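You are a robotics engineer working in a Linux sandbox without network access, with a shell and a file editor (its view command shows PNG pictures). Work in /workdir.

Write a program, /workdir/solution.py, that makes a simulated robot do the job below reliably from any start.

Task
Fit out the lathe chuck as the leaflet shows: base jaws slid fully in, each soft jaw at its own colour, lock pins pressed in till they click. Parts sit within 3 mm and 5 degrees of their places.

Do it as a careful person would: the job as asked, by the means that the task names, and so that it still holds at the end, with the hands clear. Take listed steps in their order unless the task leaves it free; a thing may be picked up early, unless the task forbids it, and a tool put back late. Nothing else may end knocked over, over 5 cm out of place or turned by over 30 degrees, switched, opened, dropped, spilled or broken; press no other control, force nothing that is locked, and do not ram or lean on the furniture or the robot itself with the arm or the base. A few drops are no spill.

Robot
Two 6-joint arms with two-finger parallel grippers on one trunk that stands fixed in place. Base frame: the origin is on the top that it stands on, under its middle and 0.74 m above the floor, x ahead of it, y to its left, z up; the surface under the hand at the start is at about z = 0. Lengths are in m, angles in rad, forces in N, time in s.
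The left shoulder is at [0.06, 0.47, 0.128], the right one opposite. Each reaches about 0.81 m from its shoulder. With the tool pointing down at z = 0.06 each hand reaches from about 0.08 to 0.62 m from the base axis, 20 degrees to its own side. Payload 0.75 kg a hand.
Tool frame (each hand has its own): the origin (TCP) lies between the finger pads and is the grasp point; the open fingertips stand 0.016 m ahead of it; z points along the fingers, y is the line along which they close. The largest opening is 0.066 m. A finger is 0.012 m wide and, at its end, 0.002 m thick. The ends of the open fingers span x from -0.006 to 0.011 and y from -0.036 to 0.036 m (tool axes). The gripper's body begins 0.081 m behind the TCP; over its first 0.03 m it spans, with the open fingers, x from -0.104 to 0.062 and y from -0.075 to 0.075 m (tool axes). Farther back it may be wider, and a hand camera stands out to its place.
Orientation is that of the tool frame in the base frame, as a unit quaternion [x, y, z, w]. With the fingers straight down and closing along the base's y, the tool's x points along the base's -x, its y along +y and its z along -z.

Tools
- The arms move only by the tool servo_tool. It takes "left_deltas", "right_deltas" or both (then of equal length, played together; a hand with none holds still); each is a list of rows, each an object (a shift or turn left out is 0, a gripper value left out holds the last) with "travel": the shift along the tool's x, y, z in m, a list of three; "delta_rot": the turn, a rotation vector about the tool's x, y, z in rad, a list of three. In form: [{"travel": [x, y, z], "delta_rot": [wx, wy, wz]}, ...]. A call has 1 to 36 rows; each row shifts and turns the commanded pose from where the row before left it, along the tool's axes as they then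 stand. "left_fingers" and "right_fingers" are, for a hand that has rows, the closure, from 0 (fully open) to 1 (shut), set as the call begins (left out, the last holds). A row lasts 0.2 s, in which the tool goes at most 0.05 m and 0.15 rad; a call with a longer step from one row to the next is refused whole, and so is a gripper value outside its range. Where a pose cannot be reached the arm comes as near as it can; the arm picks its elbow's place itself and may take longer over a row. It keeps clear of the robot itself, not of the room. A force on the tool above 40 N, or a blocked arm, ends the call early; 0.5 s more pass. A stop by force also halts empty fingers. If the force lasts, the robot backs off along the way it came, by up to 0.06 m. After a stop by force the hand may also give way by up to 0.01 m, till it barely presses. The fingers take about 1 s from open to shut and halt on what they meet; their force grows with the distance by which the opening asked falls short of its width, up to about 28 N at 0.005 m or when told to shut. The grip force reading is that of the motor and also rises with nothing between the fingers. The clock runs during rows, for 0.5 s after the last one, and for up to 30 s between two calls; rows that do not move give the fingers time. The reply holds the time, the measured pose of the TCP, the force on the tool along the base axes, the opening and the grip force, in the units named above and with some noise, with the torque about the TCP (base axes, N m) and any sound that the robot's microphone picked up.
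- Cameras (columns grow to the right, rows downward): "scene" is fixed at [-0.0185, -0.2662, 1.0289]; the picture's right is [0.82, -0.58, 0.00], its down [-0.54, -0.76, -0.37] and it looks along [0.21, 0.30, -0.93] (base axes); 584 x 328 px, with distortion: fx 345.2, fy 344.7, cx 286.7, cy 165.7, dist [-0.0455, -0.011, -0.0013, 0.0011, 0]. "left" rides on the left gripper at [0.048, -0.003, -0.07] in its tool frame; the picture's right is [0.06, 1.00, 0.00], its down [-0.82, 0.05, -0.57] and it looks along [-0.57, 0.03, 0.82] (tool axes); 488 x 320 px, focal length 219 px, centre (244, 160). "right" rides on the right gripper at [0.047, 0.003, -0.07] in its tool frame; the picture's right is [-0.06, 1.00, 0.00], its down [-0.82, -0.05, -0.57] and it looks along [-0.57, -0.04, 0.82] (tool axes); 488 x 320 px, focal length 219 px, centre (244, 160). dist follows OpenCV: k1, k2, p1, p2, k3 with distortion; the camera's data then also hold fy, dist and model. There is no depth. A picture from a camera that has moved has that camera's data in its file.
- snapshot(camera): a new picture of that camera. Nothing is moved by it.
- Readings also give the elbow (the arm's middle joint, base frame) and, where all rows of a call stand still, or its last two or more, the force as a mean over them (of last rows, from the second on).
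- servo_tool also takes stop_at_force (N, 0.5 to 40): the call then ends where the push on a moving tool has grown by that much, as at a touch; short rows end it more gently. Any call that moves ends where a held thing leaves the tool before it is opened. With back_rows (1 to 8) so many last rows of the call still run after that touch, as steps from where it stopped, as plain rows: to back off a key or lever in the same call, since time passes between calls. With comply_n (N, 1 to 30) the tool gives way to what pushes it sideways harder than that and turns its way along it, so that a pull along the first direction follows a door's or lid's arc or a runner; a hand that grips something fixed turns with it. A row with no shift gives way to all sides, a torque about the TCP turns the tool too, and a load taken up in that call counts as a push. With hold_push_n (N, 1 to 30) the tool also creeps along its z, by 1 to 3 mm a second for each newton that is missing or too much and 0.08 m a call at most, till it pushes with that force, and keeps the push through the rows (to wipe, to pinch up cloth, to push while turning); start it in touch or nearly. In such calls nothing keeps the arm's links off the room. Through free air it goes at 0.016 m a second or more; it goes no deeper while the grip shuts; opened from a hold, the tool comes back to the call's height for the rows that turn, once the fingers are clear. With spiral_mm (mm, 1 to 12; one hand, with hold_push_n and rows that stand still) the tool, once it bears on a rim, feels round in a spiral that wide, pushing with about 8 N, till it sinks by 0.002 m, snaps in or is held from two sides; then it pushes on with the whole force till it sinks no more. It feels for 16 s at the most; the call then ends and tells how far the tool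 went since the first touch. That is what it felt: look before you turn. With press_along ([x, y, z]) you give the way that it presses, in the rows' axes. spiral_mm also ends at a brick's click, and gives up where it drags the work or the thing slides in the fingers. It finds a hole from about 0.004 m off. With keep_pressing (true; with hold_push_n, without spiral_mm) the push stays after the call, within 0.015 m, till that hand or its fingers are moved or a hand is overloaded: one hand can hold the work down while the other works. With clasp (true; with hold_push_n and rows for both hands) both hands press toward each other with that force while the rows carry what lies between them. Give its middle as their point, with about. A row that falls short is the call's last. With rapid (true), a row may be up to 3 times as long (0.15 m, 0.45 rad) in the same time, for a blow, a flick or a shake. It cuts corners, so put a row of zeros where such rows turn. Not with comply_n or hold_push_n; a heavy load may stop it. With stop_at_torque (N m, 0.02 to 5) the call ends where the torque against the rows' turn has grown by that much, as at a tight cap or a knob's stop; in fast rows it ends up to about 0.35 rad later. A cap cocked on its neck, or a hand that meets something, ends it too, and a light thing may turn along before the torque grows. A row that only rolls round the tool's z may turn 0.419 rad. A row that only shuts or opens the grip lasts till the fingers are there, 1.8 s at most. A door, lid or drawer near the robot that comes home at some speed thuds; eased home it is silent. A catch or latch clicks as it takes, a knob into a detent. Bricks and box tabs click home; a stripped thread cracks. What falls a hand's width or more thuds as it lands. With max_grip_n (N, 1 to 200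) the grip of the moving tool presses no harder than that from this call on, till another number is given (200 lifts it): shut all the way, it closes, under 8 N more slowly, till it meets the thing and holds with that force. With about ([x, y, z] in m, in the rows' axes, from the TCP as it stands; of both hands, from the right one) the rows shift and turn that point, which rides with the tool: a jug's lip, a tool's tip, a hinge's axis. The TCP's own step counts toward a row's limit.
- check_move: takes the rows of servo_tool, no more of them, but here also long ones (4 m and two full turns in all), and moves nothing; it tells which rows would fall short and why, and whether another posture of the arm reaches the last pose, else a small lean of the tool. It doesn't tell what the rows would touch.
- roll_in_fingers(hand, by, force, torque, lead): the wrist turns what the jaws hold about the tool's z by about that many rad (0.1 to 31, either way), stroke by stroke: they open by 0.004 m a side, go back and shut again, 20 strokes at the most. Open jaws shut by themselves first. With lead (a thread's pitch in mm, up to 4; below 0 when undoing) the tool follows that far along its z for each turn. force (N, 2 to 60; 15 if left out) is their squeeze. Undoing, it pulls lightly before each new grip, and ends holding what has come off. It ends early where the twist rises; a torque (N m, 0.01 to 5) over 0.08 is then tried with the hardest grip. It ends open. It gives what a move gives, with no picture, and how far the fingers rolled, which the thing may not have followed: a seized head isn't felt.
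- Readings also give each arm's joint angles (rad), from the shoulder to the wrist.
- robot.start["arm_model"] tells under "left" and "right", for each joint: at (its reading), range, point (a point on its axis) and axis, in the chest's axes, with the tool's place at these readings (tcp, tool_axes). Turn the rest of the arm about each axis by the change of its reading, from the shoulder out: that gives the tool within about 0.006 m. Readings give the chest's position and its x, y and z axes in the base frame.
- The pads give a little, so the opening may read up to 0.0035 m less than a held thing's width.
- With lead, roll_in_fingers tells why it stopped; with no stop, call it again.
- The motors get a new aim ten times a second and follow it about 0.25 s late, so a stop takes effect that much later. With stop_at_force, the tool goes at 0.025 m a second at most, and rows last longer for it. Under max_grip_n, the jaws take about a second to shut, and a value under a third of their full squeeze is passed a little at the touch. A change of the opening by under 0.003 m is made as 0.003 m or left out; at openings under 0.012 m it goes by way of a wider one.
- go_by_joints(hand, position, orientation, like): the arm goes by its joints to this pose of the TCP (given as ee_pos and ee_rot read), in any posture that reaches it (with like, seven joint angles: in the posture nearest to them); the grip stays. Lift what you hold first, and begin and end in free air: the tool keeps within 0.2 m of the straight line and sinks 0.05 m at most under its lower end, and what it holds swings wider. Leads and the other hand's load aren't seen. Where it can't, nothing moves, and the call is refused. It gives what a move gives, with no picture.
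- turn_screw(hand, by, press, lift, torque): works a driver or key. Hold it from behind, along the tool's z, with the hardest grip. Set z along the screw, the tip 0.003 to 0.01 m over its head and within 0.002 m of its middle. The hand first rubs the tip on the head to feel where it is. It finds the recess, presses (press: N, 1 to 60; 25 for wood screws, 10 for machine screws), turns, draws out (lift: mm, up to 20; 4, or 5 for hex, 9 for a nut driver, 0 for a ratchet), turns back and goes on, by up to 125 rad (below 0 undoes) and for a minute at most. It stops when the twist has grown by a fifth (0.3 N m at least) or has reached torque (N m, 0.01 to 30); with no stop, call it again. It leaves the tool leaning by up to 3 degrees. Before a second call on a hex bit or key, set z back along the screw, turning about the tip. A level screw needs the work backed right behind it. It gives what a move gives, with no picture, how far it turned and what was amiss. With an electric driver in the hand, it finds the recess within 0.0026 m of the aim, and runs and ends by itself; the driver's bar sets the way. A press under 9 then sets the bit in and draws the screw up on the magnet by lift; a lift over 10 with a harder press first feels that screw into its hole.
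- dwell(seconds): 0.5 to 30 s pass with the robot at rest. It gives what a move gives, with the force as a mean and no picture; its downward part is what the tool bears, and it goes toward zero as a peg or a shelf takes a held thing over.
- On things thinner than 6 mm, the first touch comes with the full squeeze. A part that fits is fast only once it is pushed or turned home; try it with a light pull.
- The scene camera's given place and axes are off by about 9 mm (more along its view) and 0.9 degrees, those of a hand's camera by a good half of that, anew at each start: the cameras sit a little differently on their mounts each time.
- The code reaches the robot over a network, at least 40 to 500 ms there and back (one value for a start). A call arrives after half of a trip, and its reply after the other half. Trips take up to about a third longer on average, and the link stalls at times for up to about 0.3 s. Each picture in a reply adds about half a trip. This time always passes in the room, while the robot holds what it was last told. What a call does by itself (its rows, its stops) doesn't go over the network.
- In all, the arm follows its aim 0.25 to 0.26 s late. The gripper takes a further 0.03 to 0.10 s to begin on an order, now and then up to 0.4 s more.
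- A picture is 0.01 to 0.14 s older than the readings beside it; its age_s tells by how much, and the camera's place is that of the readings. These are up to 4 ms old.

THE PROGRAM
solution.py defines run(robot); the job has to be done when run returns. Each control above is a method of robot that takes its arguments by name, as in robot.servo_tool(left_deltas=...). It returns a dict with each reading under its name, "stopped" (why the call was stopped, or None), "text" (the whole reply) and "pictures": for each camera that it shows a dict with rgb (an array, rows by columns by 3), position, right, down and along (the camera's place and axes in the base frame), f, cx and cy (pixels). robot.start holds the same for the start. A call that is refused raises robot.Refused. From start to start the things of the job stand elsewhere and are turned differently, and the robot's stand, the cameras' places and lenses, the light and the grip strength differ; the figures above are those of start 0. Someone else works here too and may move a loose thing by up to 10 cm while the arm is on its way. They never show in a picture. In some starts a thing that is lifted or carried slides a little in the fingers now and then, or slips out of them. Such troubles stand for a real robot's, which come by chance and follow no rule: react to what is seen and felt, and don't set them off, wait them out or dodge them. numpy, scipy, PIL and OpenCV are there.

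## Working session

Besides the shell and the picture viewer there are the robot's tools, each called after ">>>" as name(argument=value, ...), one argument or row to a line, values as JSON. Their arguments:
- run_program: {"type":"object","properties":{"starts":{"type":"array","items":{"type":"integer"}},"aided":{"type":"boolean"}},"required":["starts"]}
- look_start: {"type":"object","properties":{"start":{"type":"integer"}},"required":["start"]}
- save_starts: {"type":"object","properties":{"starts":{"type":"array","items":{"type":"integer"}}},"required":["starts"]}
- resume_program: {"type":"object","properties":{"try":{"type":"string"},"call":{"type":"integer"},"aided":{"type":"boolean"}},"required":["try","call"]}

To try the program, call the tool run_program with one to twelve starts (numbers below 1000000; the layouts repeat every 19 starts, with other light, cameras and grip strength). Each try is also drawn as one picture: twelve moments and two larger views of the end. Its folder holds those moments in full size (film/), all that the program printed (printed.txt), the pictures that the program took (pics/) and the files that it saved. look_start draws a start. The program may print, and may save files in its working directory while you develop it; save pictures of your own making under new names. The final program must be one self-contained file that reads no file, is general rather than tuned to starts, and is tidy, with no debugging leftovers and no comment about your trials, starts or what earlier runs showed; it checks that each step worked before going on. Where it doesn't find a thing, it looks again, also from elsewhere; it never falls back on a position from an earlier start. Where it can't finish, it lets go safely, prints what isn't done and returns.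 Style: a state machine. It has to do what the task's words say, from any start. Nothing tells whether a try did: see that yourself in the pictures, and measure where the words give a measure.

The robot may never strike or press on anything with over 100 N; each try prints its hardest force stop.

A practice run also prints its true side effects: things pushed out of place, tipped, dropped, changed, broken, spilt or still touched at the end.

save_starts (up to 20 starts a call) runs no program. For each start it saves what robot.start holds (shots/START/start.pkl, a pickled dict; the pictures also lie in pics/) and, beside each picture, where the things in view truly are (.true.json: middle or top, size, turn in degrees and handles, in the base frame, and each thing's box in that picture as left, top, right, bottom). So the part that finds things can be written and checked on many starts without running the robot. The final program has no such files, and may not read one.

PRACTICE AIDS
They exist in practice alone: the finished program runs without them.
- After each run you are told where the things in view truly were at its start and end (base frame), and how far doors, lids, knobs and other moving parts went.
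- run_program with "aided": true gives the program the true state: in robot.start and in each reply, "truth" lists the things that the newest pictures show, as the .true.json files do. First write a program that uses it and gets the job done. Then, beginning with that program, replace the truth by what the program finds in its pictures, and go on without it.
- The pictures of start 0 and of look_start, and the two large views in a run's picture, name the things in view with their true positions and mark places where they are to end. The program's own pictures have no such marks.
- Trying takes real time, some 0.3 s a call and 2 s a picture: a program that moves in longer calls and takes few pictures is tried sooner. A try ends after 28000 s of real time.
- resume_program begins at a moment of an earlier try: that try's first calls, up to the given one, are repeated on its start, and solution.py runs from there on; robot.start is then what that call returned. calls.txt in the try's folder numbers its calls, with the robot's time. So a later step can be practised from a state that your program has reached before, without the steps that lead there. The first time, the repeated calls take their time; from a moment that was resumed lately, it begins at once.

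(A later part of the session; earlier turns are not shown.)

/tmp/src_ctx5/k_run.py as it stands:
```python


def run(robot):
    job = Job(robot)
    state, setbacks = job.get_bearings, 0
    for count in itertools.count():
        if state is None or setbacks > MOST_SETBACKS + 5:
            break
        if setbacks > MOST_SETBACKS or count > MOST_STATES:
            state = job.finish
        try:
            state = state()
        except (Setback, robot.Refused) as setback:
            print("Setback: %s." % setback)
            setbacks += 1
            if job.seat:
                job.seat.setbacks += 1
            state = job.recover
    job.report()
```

```bash
cd /workdir; cat src/h_plan.py src/i_place.py
```

```text
# ---------------------------------------------------------------- planning how to take and place a part

Take = collections.namedtuple("Take", "cost arm hold start opening")
Put = collections.namedtuple("Put", "cost seat goal")
Move = collections.namedtuple("Move", "cost part take put")
STANDOFF = 50 * MM
LIFT = 45 * MM
RELEASE = 12 * MM
AWKWARD = 13
REGRIP = 10


def backed(tool, distance):
    return tool @ pose((0, 0, -distance))


def tilt_cost(tool):
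    return 10 * (1 + tool[2, 2]) + 12 * tool[2, 1] ** 2


def slant_cost(slant):
    return 4 * (slant / (24 * DEG)) ** 2 + (slant > 0)


def tightness(hold, opening=FULL_OPENING):
    return 2.0 * (opening - hold.width < 10 * MM)


def strain(arm, stations, things, mass=0.0):
    """How awkward a series of tool poses is, each with its opening and the room it needs; inf if it cannot be done."""
    postures, worst = [], 0.0
    for tool, _, _ in stations:
        joints = inverse(arm.hand, tool) if tool[2, 2] < -0.3 else None
        if not allowed(joints) or postures and np.abs(joints - postures[-1]).max() > 0.8:
            return np.inf
        postures.append(joints)
    for joints, (tool, opening, needed) in zip(postures, stations):
        spare = clearance(arm.hand, joints, min(opening, FULL_OPENING), things) - needed
        effort = burden(arm.hand, joints, mass)
        if spare < 0 or effort > 1:
            return np.inf
        limits = np.exp(-np.minimum(joints - JOINT_LOW, JOINT_HIGH - joints) / 0.15).sum()
        worst = max(worst, 3 * limits + 2 * np.exp(-spare / (2 * MM)) + 2 * np.exp((0.3 - joints[4]) / 0.2)
                    + 4 * np.exp((effort - 1) / 0.03))
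    tool, stretch = stations[0][0], 4 * np.exp((40 * DEG - postures[0][2]) / (9 * DEG))
    failures = sum(norm(pose_step(inv(failed) @ tool) / spreads(20, 25)) < 1 for failed in arm.failures)
    return worst + stretch + tilt_cost(tool) + 2 * failures


def from_above(tool):
    """Whether the gripper comes down steeply enough, and stays above the bench."""
    return tool[2, 2] < -0.45 and abs(tool[2, 1]) < 0.58 and (GRIPPER_BODY @ tool[2, :3]).min() + tool[2, 3] > 6 * MM


def reaches_for(kind, frame, holds):
    """The holds that could be taken on a part at a pose, each with the spin that goes with it, most upright first."""
    found = [(start @ inv(hold.pose), hold, start) for start in kind.spins(frame) for hold in holds]
    return sorted((way for way in found if from_above(way[0])), key=lambda way: tilt_cost(way[0]))


def best_take(arm, kind, hold, start, things):
    """How a part at a pose is taken with a hold; the cost is inf if it cannot be."""
    tool = start @ inv(hold.pose)
    for opening in np.minimum(hold.width + np.array([14, 7]) * MM, FULL_OPENING):
        cost = strain(arm, [(tool, opening, 1.0 * MM), (backed(tool, 0.4 * STANDOFF), opening, 3 * MM),
                            (backed(tool, STANDOFF), FULL_OPENING, 5 * MM),
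                            (shifted(tool, LIFT * UP), hold.width, 4 * MM)], things, kind.mass)
        if cost < np.inf:
            near = [thing for thing in things if thing.gaps(start[None, :3, 3])[0] < 60 * MM]
            cost += 5 * np.mean(hidden((backed(tool, STANDOFF) @ arm.mount)[:3, 3], carry(start, kind.probes[:30]), near))
            break
    return Take(cost + tightness(hold, opening), arm, hold, start, opening)


def best_put(arm, hold, seat, things):
    """The best way of bringing a part, so held, to a seat; the cost is inf if there is none."""
    best = Put(np.inf, seat, None)
    for goal, slant in seat.goals(hold):
        last = goal @ inv(hold.pose)
        if last[2, 2] > -0.35 or abs(last[2, 1]) > 0.24 or tilt_cost(last) + slant_cost(slant) >= best.cost:
            continue
        tools = [shifted(last, shift) for shift in seat.way_in]
        stations = [(last, hold.width + RELEASE, 1.0 * MM), (backed(last, STANDOFF), FULL_OPENING, 4 * MM),
                    (tools[0], hold.width, 12 * MM)] + [(tool, hold.width, 1.5 * MM) for tool in tools[1:-1:2]]
        cost = strain(arm, stations, things, seat.kind.mass) + slant_cost(slant)
        if seat.kind is PIN and seat.under and hold.pose[0, 2] > 0.3:
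            cost += 8
        if cost < best.cost:
            best = Put(cost, seat, goal)
    return best


def direct_move(arms, part, seat, things):
    """The best way of taking a part straight to a seat; its cost is inf if there is none."""
    puts, best = {}, Move(np.inf, part, None, None)
    for (tool, hold, start), arm in itertools.product(reaches_for(part.kind, part.pose, part.kind.holds), arms):
        key = arm, id(hold)
        if tilt_cost(tool) + (puts[key].cost if key in puts else 0) >= best.cost:
            continue
        take = best_take(arm, part.kind, hold, start, things)
        if take.cost < best.cost:
            if key not in puts:
                puts[key] = best_put(arm, hold, seat, things)
            cost = take.cost + puts[key].cost + 0.1 * norm(inverse(arm.hand, tool) - arm.joints)
            if cost < best.cost:
                best = Move(cost, part, take, puts[key])
    return best


def takes(arms, part, holds, things):
    """For each arm and hold, the best way of taking a part; best first."""
    found = [best_take(arm, part.kind, hold, start, things)
             for _, hold, start in reaches_for(part.kind, part.pose, holds) for arm in arms]
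    found = sorted((take for take in found if take.cost < np.inf), key=lambda take: -take.cost)
    return sorted({(take.arm, id(take.hold)): take for take in found}.values(), key=lambda take: take.cost)


def bench_seat(kind, rest, frame=np.eye(4), slanted=True):
    """A place on the bench for a part in a rest. For its usual rest it may be set down at a slant, and drops flat."""
    slants = np.array([12, -12, 24, -24] if slanted and rest is kind.rests[0] else []) * DEG
    way_in = np.array([(0, 0, 45), (0, 0, 12), (0, 0, 0)]) @ rest[:3, :3]
    return Seat("the bench", kind, frame @ rest, way_in, slants=slants)


def bench_places(things):
    """Free places on the bench, the roomiest first, each with a cost for its lack of room."""
    places = grid(np.arange(0.1, 0.44, 0.03), np.arange(-0.39, 0.4, 0.03), [0.012])
    room = np.minimum(np.min([thing.gaps(places) for thing in things], axis=0), 0.1)
    merit = np.where(room > 48 * MM, room - 0.1 * np.linalg.norm(np.abs(places) - (0.28, 0.2, 0), axis=1), -np.inf)
    while merit.max() > -np.inf:
        best = merit.argmax()
        merit[np.linalg.norm(places - places[best], axis=1) < 85 * MM] = -np.inf
        yield places[best] * LEVEL, 20 * (0.1 - room[best])


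def bench_seats(kind, rest, place, slanted):
    yaws = [0] if kind.round and abs(rest[2, 2]) > 0.9 else range(0, 360, 30)
    return [bench_seat(kind, rest, pose(place, rot_z(yaw * DEG)), slanted) for yaw in yaws]


@functools.lru_cache(maxsize=None)
def rest_costs(kind, slanted):
    """For each rest and hold, the least that it can cost to have the fingers on a part that lies so."""
    def cost(seat, hold):
        tools = [(goal @ inv(hold.pose), slant) for goal, slant in seat.goals(hold)]
        return min([tilt_cost(tool) + slant_cost(slant) for tool, slant in tools
                    if from_above(tool) and abs(tool[2, 1]) < 0.24
                    and carry(tool, gripper_points(round(hold.width / MM)))[:, 2].min() > MM], default=np.inf)

    return np.array([[cost(bench_seat(kind, rest, slanted=slanted), hold) for hold in kind.all_holds] for rest in kind.rests])


class Relay:
    """Ways of laying a part down elsewhere, or another way up, to grip it anew.

    A grip is an arm with a hold, a spot a pose on the bench. What it costs to put (0) or to take (1) the part at a spot
    with a grip begins as a guess, and is worked out once the best series of moves relies on it.
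    """

    def __init__(self, arms, part, things):
        self.part, self.things, kind = part, things, part.kind
        self.grips = list(itertools.product(arms, kind.all_holds))
        firsts = {(take.arm, id(take.hold)): take for take in takes(arms, part, kind.all_holds, things)}
        self.firsts = [firsts.get((arm, id(hold)), Take(np.inf, arm, hold, None, None)) for arm, hold in self.grips]
        self.spots, groups, rests, tolls = [], [], [], []
        for group, ((place, toll), rest) in enumerate(itertools.product(
                itertools.islice(bench_places(things), 14), range(len(kind.rests) if part.fallen else 1))):
            spots = bench_seats(kind, kind.rests[rest], place, part.fallen)
            self.spots += spots
            for column, value in ((groups, group), (rests, rest), (tolls, toll + 2 * norm(place - part.middle))):
                column += [value] * len(spots)
        self.groups, self.tolls, self.usual = np.array(groups), np.array(tolls), np.array(rests) == 0
        self.first_costs = np.array([take.cost for take in self.firsts])
        guesses = [rest_costs(kind, part.fallen), rest_costs(kind, False) + [tightness(hold) for hold in kind.all_holds]]
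        self.costs = np.tile(np.float32(guesses)[:, rests], len(arms)) + 1.5
        self.known = np.isinf(self.costs)

    def work_out(self, taking, spot, grip):
        arm, hold = self.grips[grip]
        for index in np.flatnonzero(self.groups == self.groups[spot]):
            seat = self.spots[index]
            ways = [best_take(arm, seat.kind, hold, start, self.things)
                    for _, _, start in reaches_for(seat.kind, seat.pose, [hold])] if taking \
                else [best_put(arm, hold, seat, self.things)]
            self.costs[taking, index, grip] = min([way.cost for way in ways], default=np.inf)
            self.known[taking, index, grip] = True

    def best_series(self, costs, lasts):
        """The cost of the best series of up to three relays, the last to the usual rest, and its entries in the table."""
        best, stages, held = (np.inf, [(0, 0, 0)]), [], lasts
        for count in range(3 if self.part.fallen else 1):
            lying = np.where(count or self.usual, (costs[1] + held).min(1) + self.tolls, np.inf)
            stages.insert(0, (held, lying))
            held = (costs[0] + lying[:, None]).min(0) + REGRIP
            totals = held - REGRIP + self.first_costs
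            grip, entries = totals.argmin(), []
            for onward, lying in stages:
                spot = (costs[0, :, grip] + lying).argmin()
                entries.append((0, spot, grip))
                grip = (costs[1, spot] + onward).argmin()
                entries.append((1, spot, grip))
            best = min(best, (totals.min(), entries))
        return best

    def move_for(self, seat):
        """The first move of the best series that ends at a seat; its cost is inf if there is none."""
        if not self.spots:
            return Move(np.inf, self.part, None, None)
        usual = {id(hold) for hold in seat.kind.holds}
        lasts = np.float32([best_put(arm, hold, seat, self.things).cost if id(hold) in usual else np.inf
                            for arm, hold in self.grips])
        for _ in range(1200):
            cost, entries = self.best_series(self.costs, lasts)
            guessed = [entry for entry in entries if not self.known[entry]]
            if cost == np.inf or not guessed:
                break
            for entry in guessed:
                self.work_out(*entry)
        cost, ((_, spot, grip), *_) = self.best_series(np.where(self.known, self.costs, np.inf), lasts)
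        return Move(cost, self.part, self.firsts[grip], best_put(*self.grips[grip], self.spots[spot], self.things))


def aside_put(arm, kind, hold, things):
    """The best way of laying a held part down anywhere on the bench; the cost is inf if there is none."""
    places = sorted(bench_places(things), key=lambda place: place[1] + 6 * norm(place[0] - arm.tool[:3, 3]))[:6]
    best = Put(np.inf, None, None)
    for rest, (place, _) in itertools.product(kind.rests, places):
        if best.cost > AWKWARD:
            puts = [best_put(arm, hold, spot, things) for spot in bench_seats(kind, rest, place, True)]
            best = min(puts + [best], key=lambda put: put.cost)
    return best


def best_touch(arms, point, stations, rolls=(0,)):
    """The arm and the tool's pose that best bring the shut fingertips to a point, or None.

    Each station is a shift from there, with the opening, the room that is needed and the things to keep clear of.
    """
    best = np.inf, None
    for roll, pitch, yaw, arm in itertools.product(rolls, (0, 10, -10, 20, -20, 30, -30, 40), range(0, 360, 30), arms):
        rotation = facing(yaw * DEG, pitch * DEG) @ rot_x(roll * DEG)
        tip = (FINGER_TIP.mean(0) + [np.clip(0.3 * pitch, -4, 4), 0, 0]) * MM
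        tool = pose(point - rotation @ tip, rotation)
        cost = tilt_cost(tool)
        for shift, opening, room, things in stations:
            if cost < best[0]:
                cost = max(cost, strain(arm, [(shifted(tool, shift), opening, room)], things))
        if cost < best[0] and np.ptp([inverse(arm.hand, shifted(tool, shift)) for shift, *_ in stations], axis=0).max() < 0.8:
            best = min(best, (cost + 0.2 * norm(inverse(arm.hand, tool) - arm.joints), (arm, tool)), key=lambda way: way[0])
    return best[1]


def best_press(arms, point, things):
    return best_touch(arms, point, [(z * MM * UP, opening, room * MM, things)
                                    for z, opening, room in ((-3, 0, 2), (20, 0, 3), (55, FULL_OPENING, 8))])


def sweeps(arms, part, things):
    """Level strokes of a fingertip, each a start and a shift, that push a part to where it can be taken; best first."""
    def gaps(points):
        return np.min([thing.gaps(points) for thing in things], axis=0)

    points, moved, found = carry(part.pose, part.shape.points[::3]), copy.copy(part), []
    middle = part.middle * LEVEL + UP * max(part.middle[2] - 4 * MM, 5 * MM)
    for yaw, length in grid(np.arange(0, 360, 15) * DEG, (25 * MM, 45 * MM)):
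        ahead, left, _ = rot_z(yaw).T
        room = [gaps(points + share * length * ahead).min() for share in (0, 0.3, 0.6, 1)]
        if min(room) < min(room[0], 3 * MM) - MM:
            continue
        moved.pose = shifted(part.pose, length * ahead)
        ease = -min([take.cost for take in takes(arms, moved, part.kind.holds[::2], things)] + [15])
        for aside in np.arange(-30, 31, 2) * MM:
            line = middle + aside * left + np.arange(-55, 56)[:, None] * MM * ahead
            inside = np.flatnonzero(part.gaps(line) < 0)
            if len(inside) >= 7:
                start = line[np.argmax(part.gaps(line) < 8 * MM)]
                stroke = line[inside[0]] - start + length * ahead
                leeway = gaps(np.linspace(start, start + stroke, 8)).min()
                if leeway > 4 * MM:
                    merit = ease + (0.3 * min(room[-1], 25 * MM) + min(leeway, 8 * MM) - 0.1 * length) / MM
                    found.append((merit + 0.25 * min(len(inside), 16), start, stroke))
    return [sweep[1:] for sweep in sorted(found, key=lambda sweep: -sweep[0])]


def best_nudge(arms, part, things):
    """The arm, the tool's pose and the stroke that get a part away from what it lies against."""
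    for start, stroke in sweeps(arms, part, things)[part.nudges::3][:60]:
        stations = [(0 * UP, 0, 1.5 * MM, things + [part]), (stroke, 0, 1.5 * MM, things),
                    (20 * MM * UP, 0, 1.5 * MM, things + [part]), (70 * MM * UP, FULL_OPENING, 6 * MM, things + [part])]
        found = best_touch(arms, start, stations, (0, 20, -20))
        if found:
            return *found, stroke
    raise Setback("the %s lies where the fingers cannot get at it" % part.name)


# ---------------------------------------------------------------- moving and looking around

BENCH = grid(np.arange(-0.05, 0.54, 0.025), np.arange(-0.7, 0.71, 0.025), [0.01])


class Workplace:
    """The arms and what is known of their surroundings."""

    def __init__(self, robot):
        self.robot = robot
        self.arms = [Arm(robot, hand) for hand in SHOULDER]
        self.fixtures = fixtures()
        self.chuck = Thing("chuck", CHUCK, surfaces=["steel"])
        self.leaflet = Thing("leaflet", leaflet_shape(), leaflet_pose(0.5, 0.0, 0.0))
        self.far_bench = Thing("far bench", far_bench_shape(), pose((0.53, 0, 0)))
        self.slots = {}
        self.parts = [Part(kind) for kind in [STAND, STOP, *SOFT_JAWS.values()] + [BASE_JAW] * 3 + [PIN] * 3]

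    def scenery(self, *but):
        things = self.fixtures + [self.chuck, self.leaflet] + self.parts
        return [thing for thing in things if thing.pose is not None and thing not in but]

    def obstacles(self, *but):
        return self.scenery(*but) + [self.far_bench]

    def posture(self, arm, tool, opening, room, *but):
        """Joint angles for a pose of the tool, if it is in reach and has that much room."""
        joints = inverse(arm.hand, tool)
        if allowed(joints) and clearance(arm.hand, joints, opening, self.obstacles(*but)) >= room:
            return joints
        return None

    def way_to(self, arm, joints, opening):
        load = None if arm.load is None else carry(arm.hold, np.vstack([arm.load.corners, arm.load.shape.points[::6]]))
        return find_path(arm.hand, arm.joints, joints, max(arm.opening, opening or 0), self.obstacles(arm.load), load)

    def travel(self, arm, joints, opening=None):
        path = self.way_to(arm, joints, opening)
        if path is None:
            raise Setback("there is no clear way for the %s arm" % arm.hand)
        arm.follow(path, opening)

    def view_from(self, arm, joints):
        """Yields the view from a posture, if the arm can get there."""
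        self.use(arm)
        path = self.way_to(arm, joints, FULL_OPENING)
        if path is not None:
            arm.follow(path, FULL_OPENING)
            yield self.look(arm)

    def park(self, arm):
        joints = inverse(arm.hand, pose((0.27, arm.side * 0.5, 0.26), facing(0)))
        if np.abs(joints - arm.joints).max() > 0.1:
            self.travel(arm, joints)

    def use(self, arm):
        """Gets the other arm out of the way."""
        self.park(self.arms[1 - self.arms.index(arm)])

    def look(self, arm):
        return View(arm, self.robot.snapshot(camera=arm.hand)["pictures"][arm.hand])

    def take_stock(self, view):
        loose = [part for part in self.parts
                 if part.seat is None and part is not view.arm.load and not (part.fallen and part.pose is not None)]
        return take_stock(view, loose, self.scenery(*loose))

    def viewpoints(self, arm, point, distances, pitches, room):
        """Postures from which the camera has this point in view."""
        found = []
        for distance, pitch, yaw in grid(distances, pitches, np.arange(0, 360, 20)):
            tool = looking(arm, point, distance, facing(yaw * DEG, pitch * DEG))
            found.append(self.posture(arm, tool, FULL_OPENING, room))
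        return [joints for joints in found if joints is not None]

    # ---- calibration

    def find_own_fingers(self, arm):
        mounts = [find_mount(View(arm, self.robot.start["pictures"][arm.hand]))]
        for x in (0.3, 0.2, 0.36):
            if len(mounts) > 1 and max(merit for _, merit in mounts) > 0.8:
                break
            self.travel(arm, inverse(arm.hand, pose((x, arm.side * 0.36, 0.2), facing(-arm.side * 60 * DEG))), FULL_OPENING)
            mounts.append(find_mount(self.look(arm)))
        arm.mount = arm.finger_mount = max(mounts, key=lambda pair: pair[1])[0]

    def first_sight(self, arm):
        """Looks over the middle of the bench until the chuck is seen."""
        places = [(0.25, 0.04), (0.22, 0.14), (0.25, -0.08), (0.35, 0.05), (0.15, 0.0), (0.25, 0.25), (0.25, -0.2)]
        for x, y in places:
            postures = self.viewpoints(arm, np.array([x, y, CHUCK_HEIGHT]), [0.27], [0, 15], 50 * MM)
            if postures:
                self.travel(arm, min(postures, key=lambda joints: norm(joints - arm.joints)))
                found = find_chuck(self.look(arm))
                if found:
                    self.chuck.pose = pose((*found[0][:2, 3], CHUCK_HEIGHT), rot_z(heading(found[0])))
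                    self.slots = found[1]
                    return
        raise Setback("the chuck is not in sight")

    def sight_chuck(self, arm, sightings):
        """Views the chuck from postures that differ as much as they can."""
        postures = self.viewpoints(arm, self.chuck.pose[:3, 3], [0.16, 0.2], [-12, 0, 15, 30], 35 * MM)
        postures = [joints for joints in postures if abs(joints[5]) < 2.4]
        visited, seen = [arm.joints], 0
        while postures and seen < 6 and len(visited) < 12:
            weights = np.array([2, 2, 2, 1.5, 1.5, 0.4])
            novelty = [min(norm((joints - other) * weights) for other in visited) for joints in postures]
            visited.append(postures.pop(int(np.argmax(novelty))))
            self.travel(arm, visited[-1])
            view = self.look(arm)
            found = find_chuck(view)
            if found:
                seen += 1
                sightings.append((view, inv(view.camera) @ found[0]))
                self.chuck.pose = calibrate(sightings, self.chuck.pose)
        if seen < 3:
            raise Setback("the %s camera does not make out the chuck" % arm.hand)

    def survey_views(self, arm, weights, distance=0.3, least=4):
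        """Yields views until hardly any place on the bench that has a weight has not been in one."""
        postures, shown = [], []
        for x, y, yaw, pitch in grid(np.arange(0.01, 0.52, 0.07), arm.side * np.arange(-0.1, 0.72, 0.08),
                                     np.arange(0, 360, 60), [-15, 0]):
            tool = looking(arm, np.array([x, y, 0]), distance, facing(yaw * DEG, pitch * DEG))
            joints = self.posture(arm, tool, FULL_OPENING, 30 * MM)
            if joints is not None:
                camera = tool @ arm.mount
                x, y, depth = carry(inv(camera), BENCH).T
                open_part = (np.abs(x) < 0.95 * depth) & (y > -0.64 * depth) & (y < -0.27 * depth)
                between = (np.abs(x) < 0.22 * depth) & (y > -0.64 * depth) & (y < 0.2 * depth)
                visible = (open_part | between) & (np.hypot(np.hypot(x, y), depth) < 1.4 * distance)
                for thing in (self.chuck, self.fixtures[0]):
                    visible[visible] = ~thing.hides(camera[:3, 3], BENCH[visible], 8 * MM)
                postures.append(joints)
                shown.append(visible)
        weights = weights.copy()
        while postures:
            gains = np.array(shown) @ weights
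            best = int(np.argmax(gains / (4 + np.linalg.norm(np.array(postures) - arm.joints, axis=1))))
            if gains[best] < least:
                return
            weights[shown[best]] = 0
            yield from self.view_from(arm, postures[best])

    def views_of(self, arm, point, count, distances=(0.15, 0.18)):
        """Yields close views of a point, each from another side."""
        screens = [thing for thing in self.scenery() if thing.gaps(point[None])[0] > 0]
        choices, visited = [], []
        for joints in self.viewpoints(arm, point, distances, [0, 20], 25 * MM):
            eye = (forward(arm.hand, joints) @ arm.mount)[:3, 3]
            choices.append((joints, unit(eye - point), hidden(eye, [point], screens)[0]))
        while choices and len(visited) < count:
            merit = [min([norm(sight - other) for other in visited] + [0.8]) - 0.06 * norm(joints - arm.joints) - screened
                     for joints, sight, screened in choices]
            joints, sight, _ = choices.pop(int(np.argmax(merit)))
            visited.append(sight)
            yield from self.view_from(arm, joints)

    def nearest_arm(self, point):
        return min(self.arms, key=lambda arm: norm(SHOULDER[arm.hand] - point))

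    def chuck_drift(self, view, *held):
        """How far the chuck lies, in this view, from where the calibration has it."""
        others = [part for part in self.parts if part.seat] + list(held)
        return view.fit(CHUCK, self.chuck.pose, spreads(0.5, 0.12), (3, 2, 1.5), others) @ inv(self.chuck.pose)
```

```bash
cd /workdir; cat src/j_job.py src/k_run.py
```

```text
# ---------------------------------------------------------------- the job, as a state machine

PATIENCE = 20
MOST_SECONDS = 4000
MOST_STATES = 800
FEELERS = np.array([(0, 0), (0, 0), (1.8, 0), (-1.8, 0), (0, 1.5), (0, -1.5), (3.5, 0), (-3.5, 0), (0, 3), (0, -3)]) * MM


class Job(Workplace):
    """Each state is a method that does one thing, checks it, and returns the next state."""

    def __init__(self, robot):
        super().__init__(robot)
        self.steps = []
        self.arm, self.seat, self.part, self.move = self.arms[0], None, None, None
        self.drift = np.eye(4)
        self.inspected = False

    @property
    def seats(self):
        return [seat for step in self.steps for seat in step]

    @property
    def clock(self):
        return max(arm.reply["clock"] for arm in self.arms)

    # ---- finding things

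    def get_bearings(self):
        left, right = self.arms
        self.find_own_fingers(right)
        self.park(right)
        self.find_own_fingers(left)
        self.first_sight(left)
        sightings = []
        for arm in self.arms:
            self.use(arm)
            self.sight_chuck(arm, sightings)
        self.steps = chuck_seats(self.chuck.pose, self.slots)
        return self.survey

    def survey(self):
        views = []
        x, y, _ = BENCH.T
        for arm in self.arms[::-1]:
            for view in self.survey_views(arm, 1.0 * ((y * arm.side > -0.01) & (np.abs(y) < 0.46) & (x > -0.01) & (x < 0.46))):
                self.take_stock(view)
                views.append(view)
        leaflet = find_leaflet(views, self.chuck.pose)
        if leaflet is not None:
            self.leaflet.pose = leaflet
        return self.choose

    def search(self):
        """Looks for a part where it last was, then around there, and then on the chuck and all over the bench."""
        part = self.part
        part.searches += 1
        if part.fallen and part.searches == 1 and self.examine(part, part.last_place, 60 * MM):
            return self.choose
        if part.last_place is not None and part.searches < 3:
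            weights = np.exp(-0.5 * np.sum((BENCH - part.last_place)[:, :2] ** 2, axis=1) / (0.09 * part.searches) ** 2)
            first = self.nearest_arm(part.last_place)
        else:
            weights, first = np.ones(len(BENCH)), self.arms[part.kind not in (STOP, BASE_JAW)]
        thorough = part.kind is not STAND and (part.fallen or part.searches > 1)
        for arm in sorted(self.arms, key=lambda arm: arm is not first):
            for view in self.survey_views(arm, weights * (BENCH[:, 1] * arm.side > -0.15), 0.28 if part.searches % 2 else 0.22, 1.5):
                self.take_stock(view)
                if part.pose is not None and not part.fallen or thorough and self.follow_leads(part, view):
                    return self.choose
        if thorough and (part.searches > 1 or norm((part.last_place - self.chuck.pose[:3, 3]) * LEVEL) < 0.2):
            self.examine(part, self.chuck.pose[:3, 3], 90 * MM)
        return self.choose

    def follow_leads(self, part, view):
        """Examines what looks like a part in a view, and tells whether it was there."""
        leads, part.pose = [] if part.pose is None else [part.middle], None
        for pixel in Finder(view, self.scenery()).seeds(part.kind):
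            lead = view.ground(pixel, 10 * MM)
            if lead[0] > -40 * MM and all(norm(lead - other) > 30 * MM for other in part.false_leads + leads):
                leads.append(lead)
        for lead in leads:
            if self.examine(part, lead, 40 * MM):
                return True
            part.false_leads.append(lead)
        return False

    def examine(self, part, place, reach):
        """Views a place from several sides for a part that may lie there any way up, and tells whether it does."""
        on_chuck = norm((place - self.chuck.pose[:3, 3]) * LEVEL) < 85 * MM
        aim = place * LEVEL + (15 * MM + on_chuck * CHUCK_HEIGHT) * UP
        self.arm, others = self.nearest_arm(aim), self.scenery()
        vacant = [seat for seat in self.seats if seat.kind is part.kind and not seat.part and (not seat.under or seat.under.part)
                  and norm((seat.pose[:3, 3] - aim) * LEVEL) < reach + 30 * MM]
        views = list(self.views_of(self.arm, aim, 3, (0.17 + reach / 2, 0.2 + reach / 2)))
        frame = locate(views, part.kind, aim, reach, others, [seat.pose for seat in vacant]) if views else None
        if frame is None:
            return False
        aim = Thing(part.name, part.shape, frame).middle
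        views += self.views_of(self.arm, aim, 3)
        frame = locate(views, part.kind, aim, 15 * MM, others, [frame])
        if frame is None:
            return False
        part.lay(frame)
        for seat in vacant:
            if seat.takes_in(frame):
                seat.fill(part)
                seat.note(frame)
        return True

    def look_again(self):
        """Brings the pose of the part in hand's reach up to date, as the arm's camera sees it from where it is."""
        part, view = self.part, self.look(self.arm)
        place, part.sharpness = part.middle, 0.0
        if part.fallen:
            part.pose = find_again(view, part, self.scenery(part))
        elif part not in self.take_stock(view):
            part.pose = None
        if part.pose is None:
            part.lose(place, fallen=part.misses > 0)
            part.misses += 1
            raise Setback("the %s is not where it was" % part.name)

    # ---- deciding

    def choose(self):
        step = next((step for step in self.steps if not all(seat.done for seat in step)), None)
        if step is None:
            return self.finish if self.inspected else self.inspect
        seats = [seat for seat in step if not seat.done and seat.setbacks < PATIENCE]
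        if not seats:
            return self.finish
        self.inspected, self.move, self.seat = False, None, seats[0]
        kinds = [seat.kind for seat in seats]
        for self.part in sorted(self.parts, key=lambda part: part.searches):
            if self.part.pose is not None:
                self.part.searches = 0
            elif self.part.searches < (5 if self.part.kind in kinds else 1):
                return self.search
        for self.seat in seats:
            if self.seat.part:
                self.part = self.seat.part
                return self.check if not self.seat.checked else self.press if self.seat.kind is PIN else self.push_home
        loose = [part for part in self.parts if part.kind in kinds and not part.seat and part.pose is not None]
        relay = functools.lru_cache(maxsize=None)(lambda part: Relay(self.arms, part, self.obstacles(part)))
        for parts in ([part for part in loose if part.fallen], loose):
            plans = [(seat, self.best_move(seat, parts, relay)) for seat in seats]
            plans = [(seat, move) for seat, move in plans if move]
            if plans:
                self.seat, self.move = max(plans, key=lambda plan: plan[1].cost)
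                self.arm, self.part = self.move.take.arm, self.move.part
                return self.approach
        if not loose:
            return self.finish
        self.part = min(loose, key=lambda part: part.nudges)
        self.seat = next(seat for seat in seats if seat.kind is self.part.kind)
        return self.nudge if self.part.examined else self.look_closely

    def best_move(self, seat, parts, relay):
        """How best to get one of the parts to a seat, or nearer to it; None if none of them can be taken."""
        parts = [part for part in parts if part.kind is seat.kind]
        moves = [direct_move(self.arms, part, seat, self.obstacles(part)) for part in parts if not part.fallen]
        if min([move.cost for move in moves] + [np.inf]) > AWKWARD:
            moves += [relay(part).move_for(seat) for part in parts]
        return min((move for move in moves if move.cost < np.inf), key=lambda move: move.cost, default=None)

    # ---- freeing a part that cannot be taken

    def look_closely(self):
        """Makes sure of a part and of what lies around it, and allows the gripper its own width behind it."""
        part, place = self.part, self.part.middle
        self.arm, part.sharpness, part.examined = self.nearest_arm(place), 0.0, True
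        self.far_bench.pose[0, 3] = max(self.far_bench.pose[0, 3], place[0] + 90 * MM)
        for view in self.views_of(self.arm, place, 2):
            self.take_stock(view)
        return self.choose

    def nudge(self):
        part = self.part
        part.nudges += 1
        self.seat.setbacks += 1
        self.arm, tool, stroke = best_nudge(self.arms, part, self.obstacles(part))
        arm, place = self.arm, part.middle
        self.use(arm)
        self.travel(arm, inverse(arm.hand, shifted(tool, 70 * MM * UP)), FULL_OPENING)
        if Finder(self.look(arm), self.scenery(part)).agreement(part.kind, part.pose)[1] > 0.8:
            self.look_again()
        if norm(part.middle - place) > 12 * MM:
            return self.choose
        tool = shifted(tool, (part.middle - place) * LEVEL)
        arm.set_opening(0)
        arm.line(shifted(tool, 20 * MM * UP), 8 * MM, stop_at_force=15)
        arm.settle(shifted(tool, 20 * MM * UP), 1.0 * MM)
        if arm.line(tool, 4 * MM, stop_at_force=12):
            arm.line(shifted(tool, stroke), 3 * MM, free=False, stop_at_force=15)
        arm.line(shifted(arm.tool, 70 * MM * UP - 3 * MM * unit(stroke)), 8 * MM)
        part.lose(part.middle + 15 * MM * unit(stroke), fallen=True)
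        return self.choose

    # ---- taking a part

    def approach(self):
        _, part, take, _ = self.move
        self.arm.failures.append(take.start @ inv(take.hold.pose))
        self.stand_off(take)
        self.look_again()
        start = min(part.kind.spins(part.pose), key=lambda start: norm(pose_step(inv(take.start) @ start)[3:]))
        self.move = self.move._replace(take=best_take(self.arm, part.kind, take.hold, start, self.obstacles(part)))
        if self.move.take.cost == np.inf or norm(pose_step(inv(take.start) @ start) / spreads(15, 15)) > 1:
            return self.choose
        self.arm.failures.pop()
        return self.grasp

    def stand_off(self, take):
        self.use(take.arm)
        self.travel(take.arm, inverse(take.arm.hand, backed(take.start @ inv(take.hold.pose), STANDOFF)), FULL_OPENING)

    def close_on(self, take):
        arm, tool = take.arm, take.start @ inv(take.hold.pose)
        arm.failures.append(tool)
        arm.line(backed(tool, 0.6 * STANDOFF), opening=take.opening)
        arm.settle(backed(tool, 0.6 * STANDOFF), 1.2 * MM)
        if arm.line(tool, 5 * MM, stop_at_force=20):
            arm.settle(tool, 0.9 * MM)
        if norm(arm.tool[:3, 3] - tool[:3, 3]) > 4 * MM:
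            raise Setback("the fingers met something on their way down")
        arm.set_opening(0)
        if abs(arm.opening - take.hold.width) > 4 * MM:
            raise Setback("the fingers did not close on the part")
        arm.hold = centred(inv(arm.tool) @ take.start, take.hold.pose)
        arm.failures.pop()

    def grasp(self):
        _, part, take, _ = self.move
        part.misses += 1
        self.close_on(take)
        self.arm.load, part.pose, part.misses = part, None, 0
        self.arm.line(shifted(self.arm.tool, LIFT * UP), 9 * MM)
        return self.bring

    # ---- placing it

    def tool_for(self, shift):
        """The tool's pose that has the held part that far from its goal."""
        return self.drift @ shifted(self.move.put.goal, shift) @ inv(self.arm.hold)

    @property
    def holding(self):
        return self.arm.load is not None and self.arm.opening > self.move.take.hold.width - 5 * MM

    def check_load(self):
        if not self.holding:
            raise Setback("the %s has slipped out" % self.part.name)

    @property
    def swung(self):
        return norm(pose_step(self.arm.hold @ inv(self.move.take.hold.pose))[3:]) > 10 * DEG

    def sight_load(self):
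        """Sees how the part lies in the fingers and where its seat is, and tells whether the part was made out."""
        arm, seat = self.arm, self.move.put.seat
        self.check_load()
        view = self.look(arm)
        hold = find_held(view, self.part.kind, arm.hold)
        if hold is None:
            return False
        arm.hold = hold
        if seat is self.seat:
            held = Thing(self.part.name, self.part.shape, view.tool @ hold)
            self.drift = self.chuck_drift(view, held)
            if seat.under:
                self.judge(view, seat.under, self.drift, held)
        return True

    def bring(self):
        arm, seat = self.arm, self.move.put.seat
        self.drift = np.eye(4)
        joints = inverse(arm.hand, self.tool_for(seat.way_in[0]))
        if joints is None:
            raise Setback("%s is out of reach" % seat.name)
        self.travel(arm, joints)
        seen = self.sight_load()
        if seen and not self.swung and seat is self.seat:
            arm.line(self.tool_for(seat.way_in[1] + seat.play()), 8 * MM)
            seen = self.sight_load()
        if self.swung:
            return self.adapt
        if seat is not self.seat:
            return self.set_down
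        self.seat.setbacks += not seen
        return self.insert if seen else self.lay_aside

    def adapt(self):
        """Plans anew how to put down a part that has swung in the fingers."""
        _, part, take, put = self.move
        self.seat.setbacks += 1
        take = take._replace(hold=Hold(self.arm.hold, take.hold.width))
        self.move = self.move._replace(take=take, put=best_put(self.arm, take.hold, put.seat, self.obstacles()))
        return self.bring if self.move.put.cost < AWKWARD else self.lay_aside

    def lay_aside(self):
        put = aside_put(self.arm, self.part.kind, self.move.take.hold, self.obstacles())
        if put.cost == np.inf:
            return self.finish
        self.move = self.move._replace(put=put)
        return self.bring

    def insert(self):
        """Takes the part in by stages. Where it is held up, it is drawn back; the next try aims a little aside."""
        arm, (_, seat, goal) = self.arm, self.move.put
        sliding = seat.kind is BASE_JAW
        outward = seat.pose[:3, 0] if sliding else UP
        first, second = FEELERS[seat.blocks % len(FEELERS)]
        aside = seat.play() + second * goal[:3, 1] / (1 + sliding) + first * (UP / 2 if sliding else goal[:3, 0])
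        before = self.tool_for(seat.way_in[1] + aside)
        arm.settle(before, 0.6 * MM)
        if norm(np.cross((arm.tool - before)[:3, 3], outward)) > 5 * MM:
            arm.failures.append(self.tool_for(seat.way_in[-1]))
            raise Setback("the arm does not get to %s" % seat.name)
        for index in range(2, len(seat.way_in)):
            if not self.advance(index, aside):
                seat.blocks += 1
                arm.failures.append(self.tool_for(seat.way_in[-1]))
                arm.line(shifted(arm.tool, ((before - arm.tool)[:3, 3] @ outward + 3 * MM) * outward), 5 * MM, free=False)
                raise Setback("%s is blocked" % seat.name)
        return self.release

    def advance(self, index, aside):
        """Goes one stage of the way in, gently and then more firmly, and tells whether the part got there."""
        seat = self.seat
        shift, last = seat.way_in[index], index == len(seat.way_in) - 1
        target, back = self.tool_for(shift + (seat.play() if last else aside)), unit(seat.way_in[index - 1] - shift)
        if seat.kind is PIN:
            forces, leeway = [0, 2], 7 if last else 3
        else:
            forces, leeway = ([4 if seat.kind is BASE_JAW else 2, 6], 1.5) if last else ([0, 3], 3)
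        for force in forces:
            self.arm.push(target, -force * back, 3 * MM, stop_at_force=20)
            self.check_load()
            miss = (self.arm.tool - target)[:3, 3]
            if seat.kind is BASE_JAW and index > 3 and miss[2] > 3.8 * MM:
                return False
            if miss @ back < leeway * MM:
                break
        return miss @ back < max(leeway, 4.4 if seat.kind is BASE_JAW else 3) * MM

    def let_go(self):
        arm = self.arm
        arm.set_opening(min(arm.opening + RELEASE + 2 * MM, FULL_OPENING))
        arm.load = None
        arm.line(backed(arm.tool, 0.55 * STANDOFF), 6 * MM)
        arm.line(backed(arm.tool, 0.45 * STANDOFF), opening=FULL_OPENING)

    def release(self):
        self.part.pose = inv(self.drift) @ self.arm.tool @ self.arm.hold
        self.seat.fill(self.part)
        self.let_go()
        return self.check

    def set_down(self):
        """Lowers the part until the bench bears it, and lets go."""
        arm, part, spot = self.arm, self.part, self.move.put.seat
        arm.line(self.tool_for(spot.way_in[1]), 8 * MM)
        arm.settle(self.tool_for(spot.way_in[1]), 1.5 * MM)
        arm.push(self.tool_for(-1.5 * MM * UP), -2 * UP, 3 * MM, stop_at_force=15)
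        self.check_load()
        usual = part.kind.alike(part.kind.laid_down(spot.pose), spot.pose, 3 * MM, 5 * DEG)
        part.relays += 1
        if part.relays > 3:
            self.seat.setbacks += 1
            arm.failures.append(arm.tool)
        part.pose, part.sharpness, part.examined, part.fallen = spot.pose, 0.0, False, False
        self.let_go()
        if not usual or part not in self.take_stock(self.look(arm)):
            part.lose(spot.pose[:3, 3], fallen=True)
        return self.choose

    def press(self):
        seat = self.seat
        found = best_press(self.arms, seat.pose[:3, 3] + seat.play() + PIN_HEAD * UP, self.obstacles(seat.part))
        if found is None:
            raise Setback("%s cannot be reached" % seat.name)
        self.arm, tool = arm, _ = found
        self.use(arm)
        self.travel(arm, inverse(arm.hand, shifted(tool, 55 * MM * UP)), 0)
        above = shifted(tool, (max(seat.part.pose[2, 3] - seat.pose[2, 3], 14 * MM) + 6 * MM) * UP)
        arm.line(above, 8 * MM)
        arm.settle(above, 0.7 * MM)
        clicks, seat.checked = arm.clicks, False
        for force in (2, 7, 12, 18, 24):
            arm.push(tool, -force * (UP + 0.1 * seat.pose[:3, 0]), 3 * MM)
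            proud, heard = arm.tool[2, 3] - tool[2, 3], arm.clicks > clicks
            seat.clicked = force >= 12 and abs(proud) < (4 if heard else 2.5) * MM
            if seat.clicked or proud < -4 * MM:
                break
        arm.line(shifted(tool, 25 * MM * UP), 6 * MM)
        arm.line(shifted(tool, 55 * MM * UP), opening=FULL_OPENING)
        if not seat.clicked:
            arm.failures.append(tool)
            raise Setback("%s has not gone home" % seat.name)
        return self.check

    def push_home(self):
        """Takes hold of a jaw that stands out of its slot, and slides it all the way in."""
        seat, part = self.seat, self.part
        found = takes(self.arms, part, part.kind.holds, self.obstacles(part))
        if not found:
            raise Setback("%s cannot be reached" % seat.name)
        self.arm, seat.checked = found[0].arm, False
        self.stand_off(found[0])
        self.close_on(found[0])
        self.arm.push(seat.pose @ inv(self.arm.hold), -(4 + seat.setbacks) * seat.pose[:3, 0], 3 * MM, stop_at_force=25)
        self.let_go()
        return self.check

    # ---- checking

    def judge(self, view, seat, drift, *held):
        """Notes how a seat's part sits, if the view shows it."""
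        part = seat.part
        others = [Thing(thing.name, thing.shape, drift @ thing.pose) for thing in [self.chuck] + self.parts
                  if thing is self.chuck or thing.seat and thing is not part] + list(held)
        start = shifted(seat.pose, seat.play()) if seat.kind is PIN else seat.pose
        frame, sure = find_seated(view, seat.kind, drift @ start, others)
        if sure > 0.45:
            seat.note(inv(drift) @ frame)
        return sure > 0.45

    def check(self):
        seat = self.seat
        for view in itertools.chain([self.look(self.arm)], self.views_of(self.arm, seat.part.middle, 3)):
            if self.judge(view, seat, self.chuck_drift(view)):
                seat.setbacks += not seat.done and seat.kind is not PIN
                return self.choose
        seat.part.lose(seat.pose[:3, 3], fallen=True)
        raise Setback("%s is not in its place" % seat.name)

    def inspect(self):
        """Looks over the finished chuck once more."""
        unseen = self.steps[0] + self.steps[2] + self.steps[3]
        for view in self.views_of(self.arm, self.chuck.pose[:3, 3] + 30 * MM * UP, 4):
            drift = self.chuck_drift(view)
            unseen = [seat for seat in unseen if not self.judge(view, seat, drift)]
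            if not unseen:
                break
        self.inspected = True
        return self.choose

    # ---- setbacks and the end

    def recover(self):
        """Tries again with a part that is still held, or takes it anew; else gets the hand clear and has a fresh look."""
        arm, part = self.arm, self.part
        if self.holding:
            if self.seat.setbacks > PATIENCE + 3:
                return self.finish
            return self.bring if self.seat.setbacks % 4 and self.seat.setbacks < PATIENCE else self.lay_aside
        if arm.load:
            arm.load = None
            part.lose((arm.tool @ arm.hold)[:3, 3], fallen=True)
            arm.line(backed(arm.tool, 0.4 * STANDOFF), 6 * MM)
            arm.line(backed(arm.tool, 0.4 * STANDOFF), opening=FULL_OPENING)
        elif clearance(arm.hand, arm.joints, FULL_OPENING, self.obstacles()) < 5 * MM or arm.tool[2, 3] < 50 * MM:
            self.let_go()
        if part and part.misses > 1 and not part.seat and part.pose is not None:
            part.lose(part.middle, fallen=True)
        return self.choose if self.steps else self.get_bearings

    def finish(self):
        if self.holding:
            self.arm.line(shifted(self.arm.tool, -self.arm.tool[2, 3] * UP), 4 * MM, free=False, stop_at_force=10)
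            self.let_go()
        for arm in self.arms:
            self.park(arm)
        return None

    def report(self):
        missing = [seat.name for seat in self.seats if not seat.done] if self.steps else ["everything"]
        print("Not done: %s." % ", ".join(missing) if missing else "The chuck is fitted out.")


def centred(seen, planned):
    """The hold that results when the fingers close on a part: squared up and centred between them."""
    step = pose_step(seen @ inv(planned))
    return step_pose(step * [1, 0, 1, 0, 1, 0]) @ planned


def run(robot):
    job = Job(robot)
    state, last_tries = job.get_bearings, 5
    for count in itertools.count():
        if state is None or not last_tries:
            break
        if job.clock > MOST_SECONDS or count > MOST_STATES:
            state, last_tries = job.finish, last_tries - 1
        try:
            state = state()
        except (Setback, robot.Refused) as setback:
            print("Setback: %s." % setback)
            if job.seat:
                job.seat.setbacks += 1
            state = job.recover
    job.report()
```

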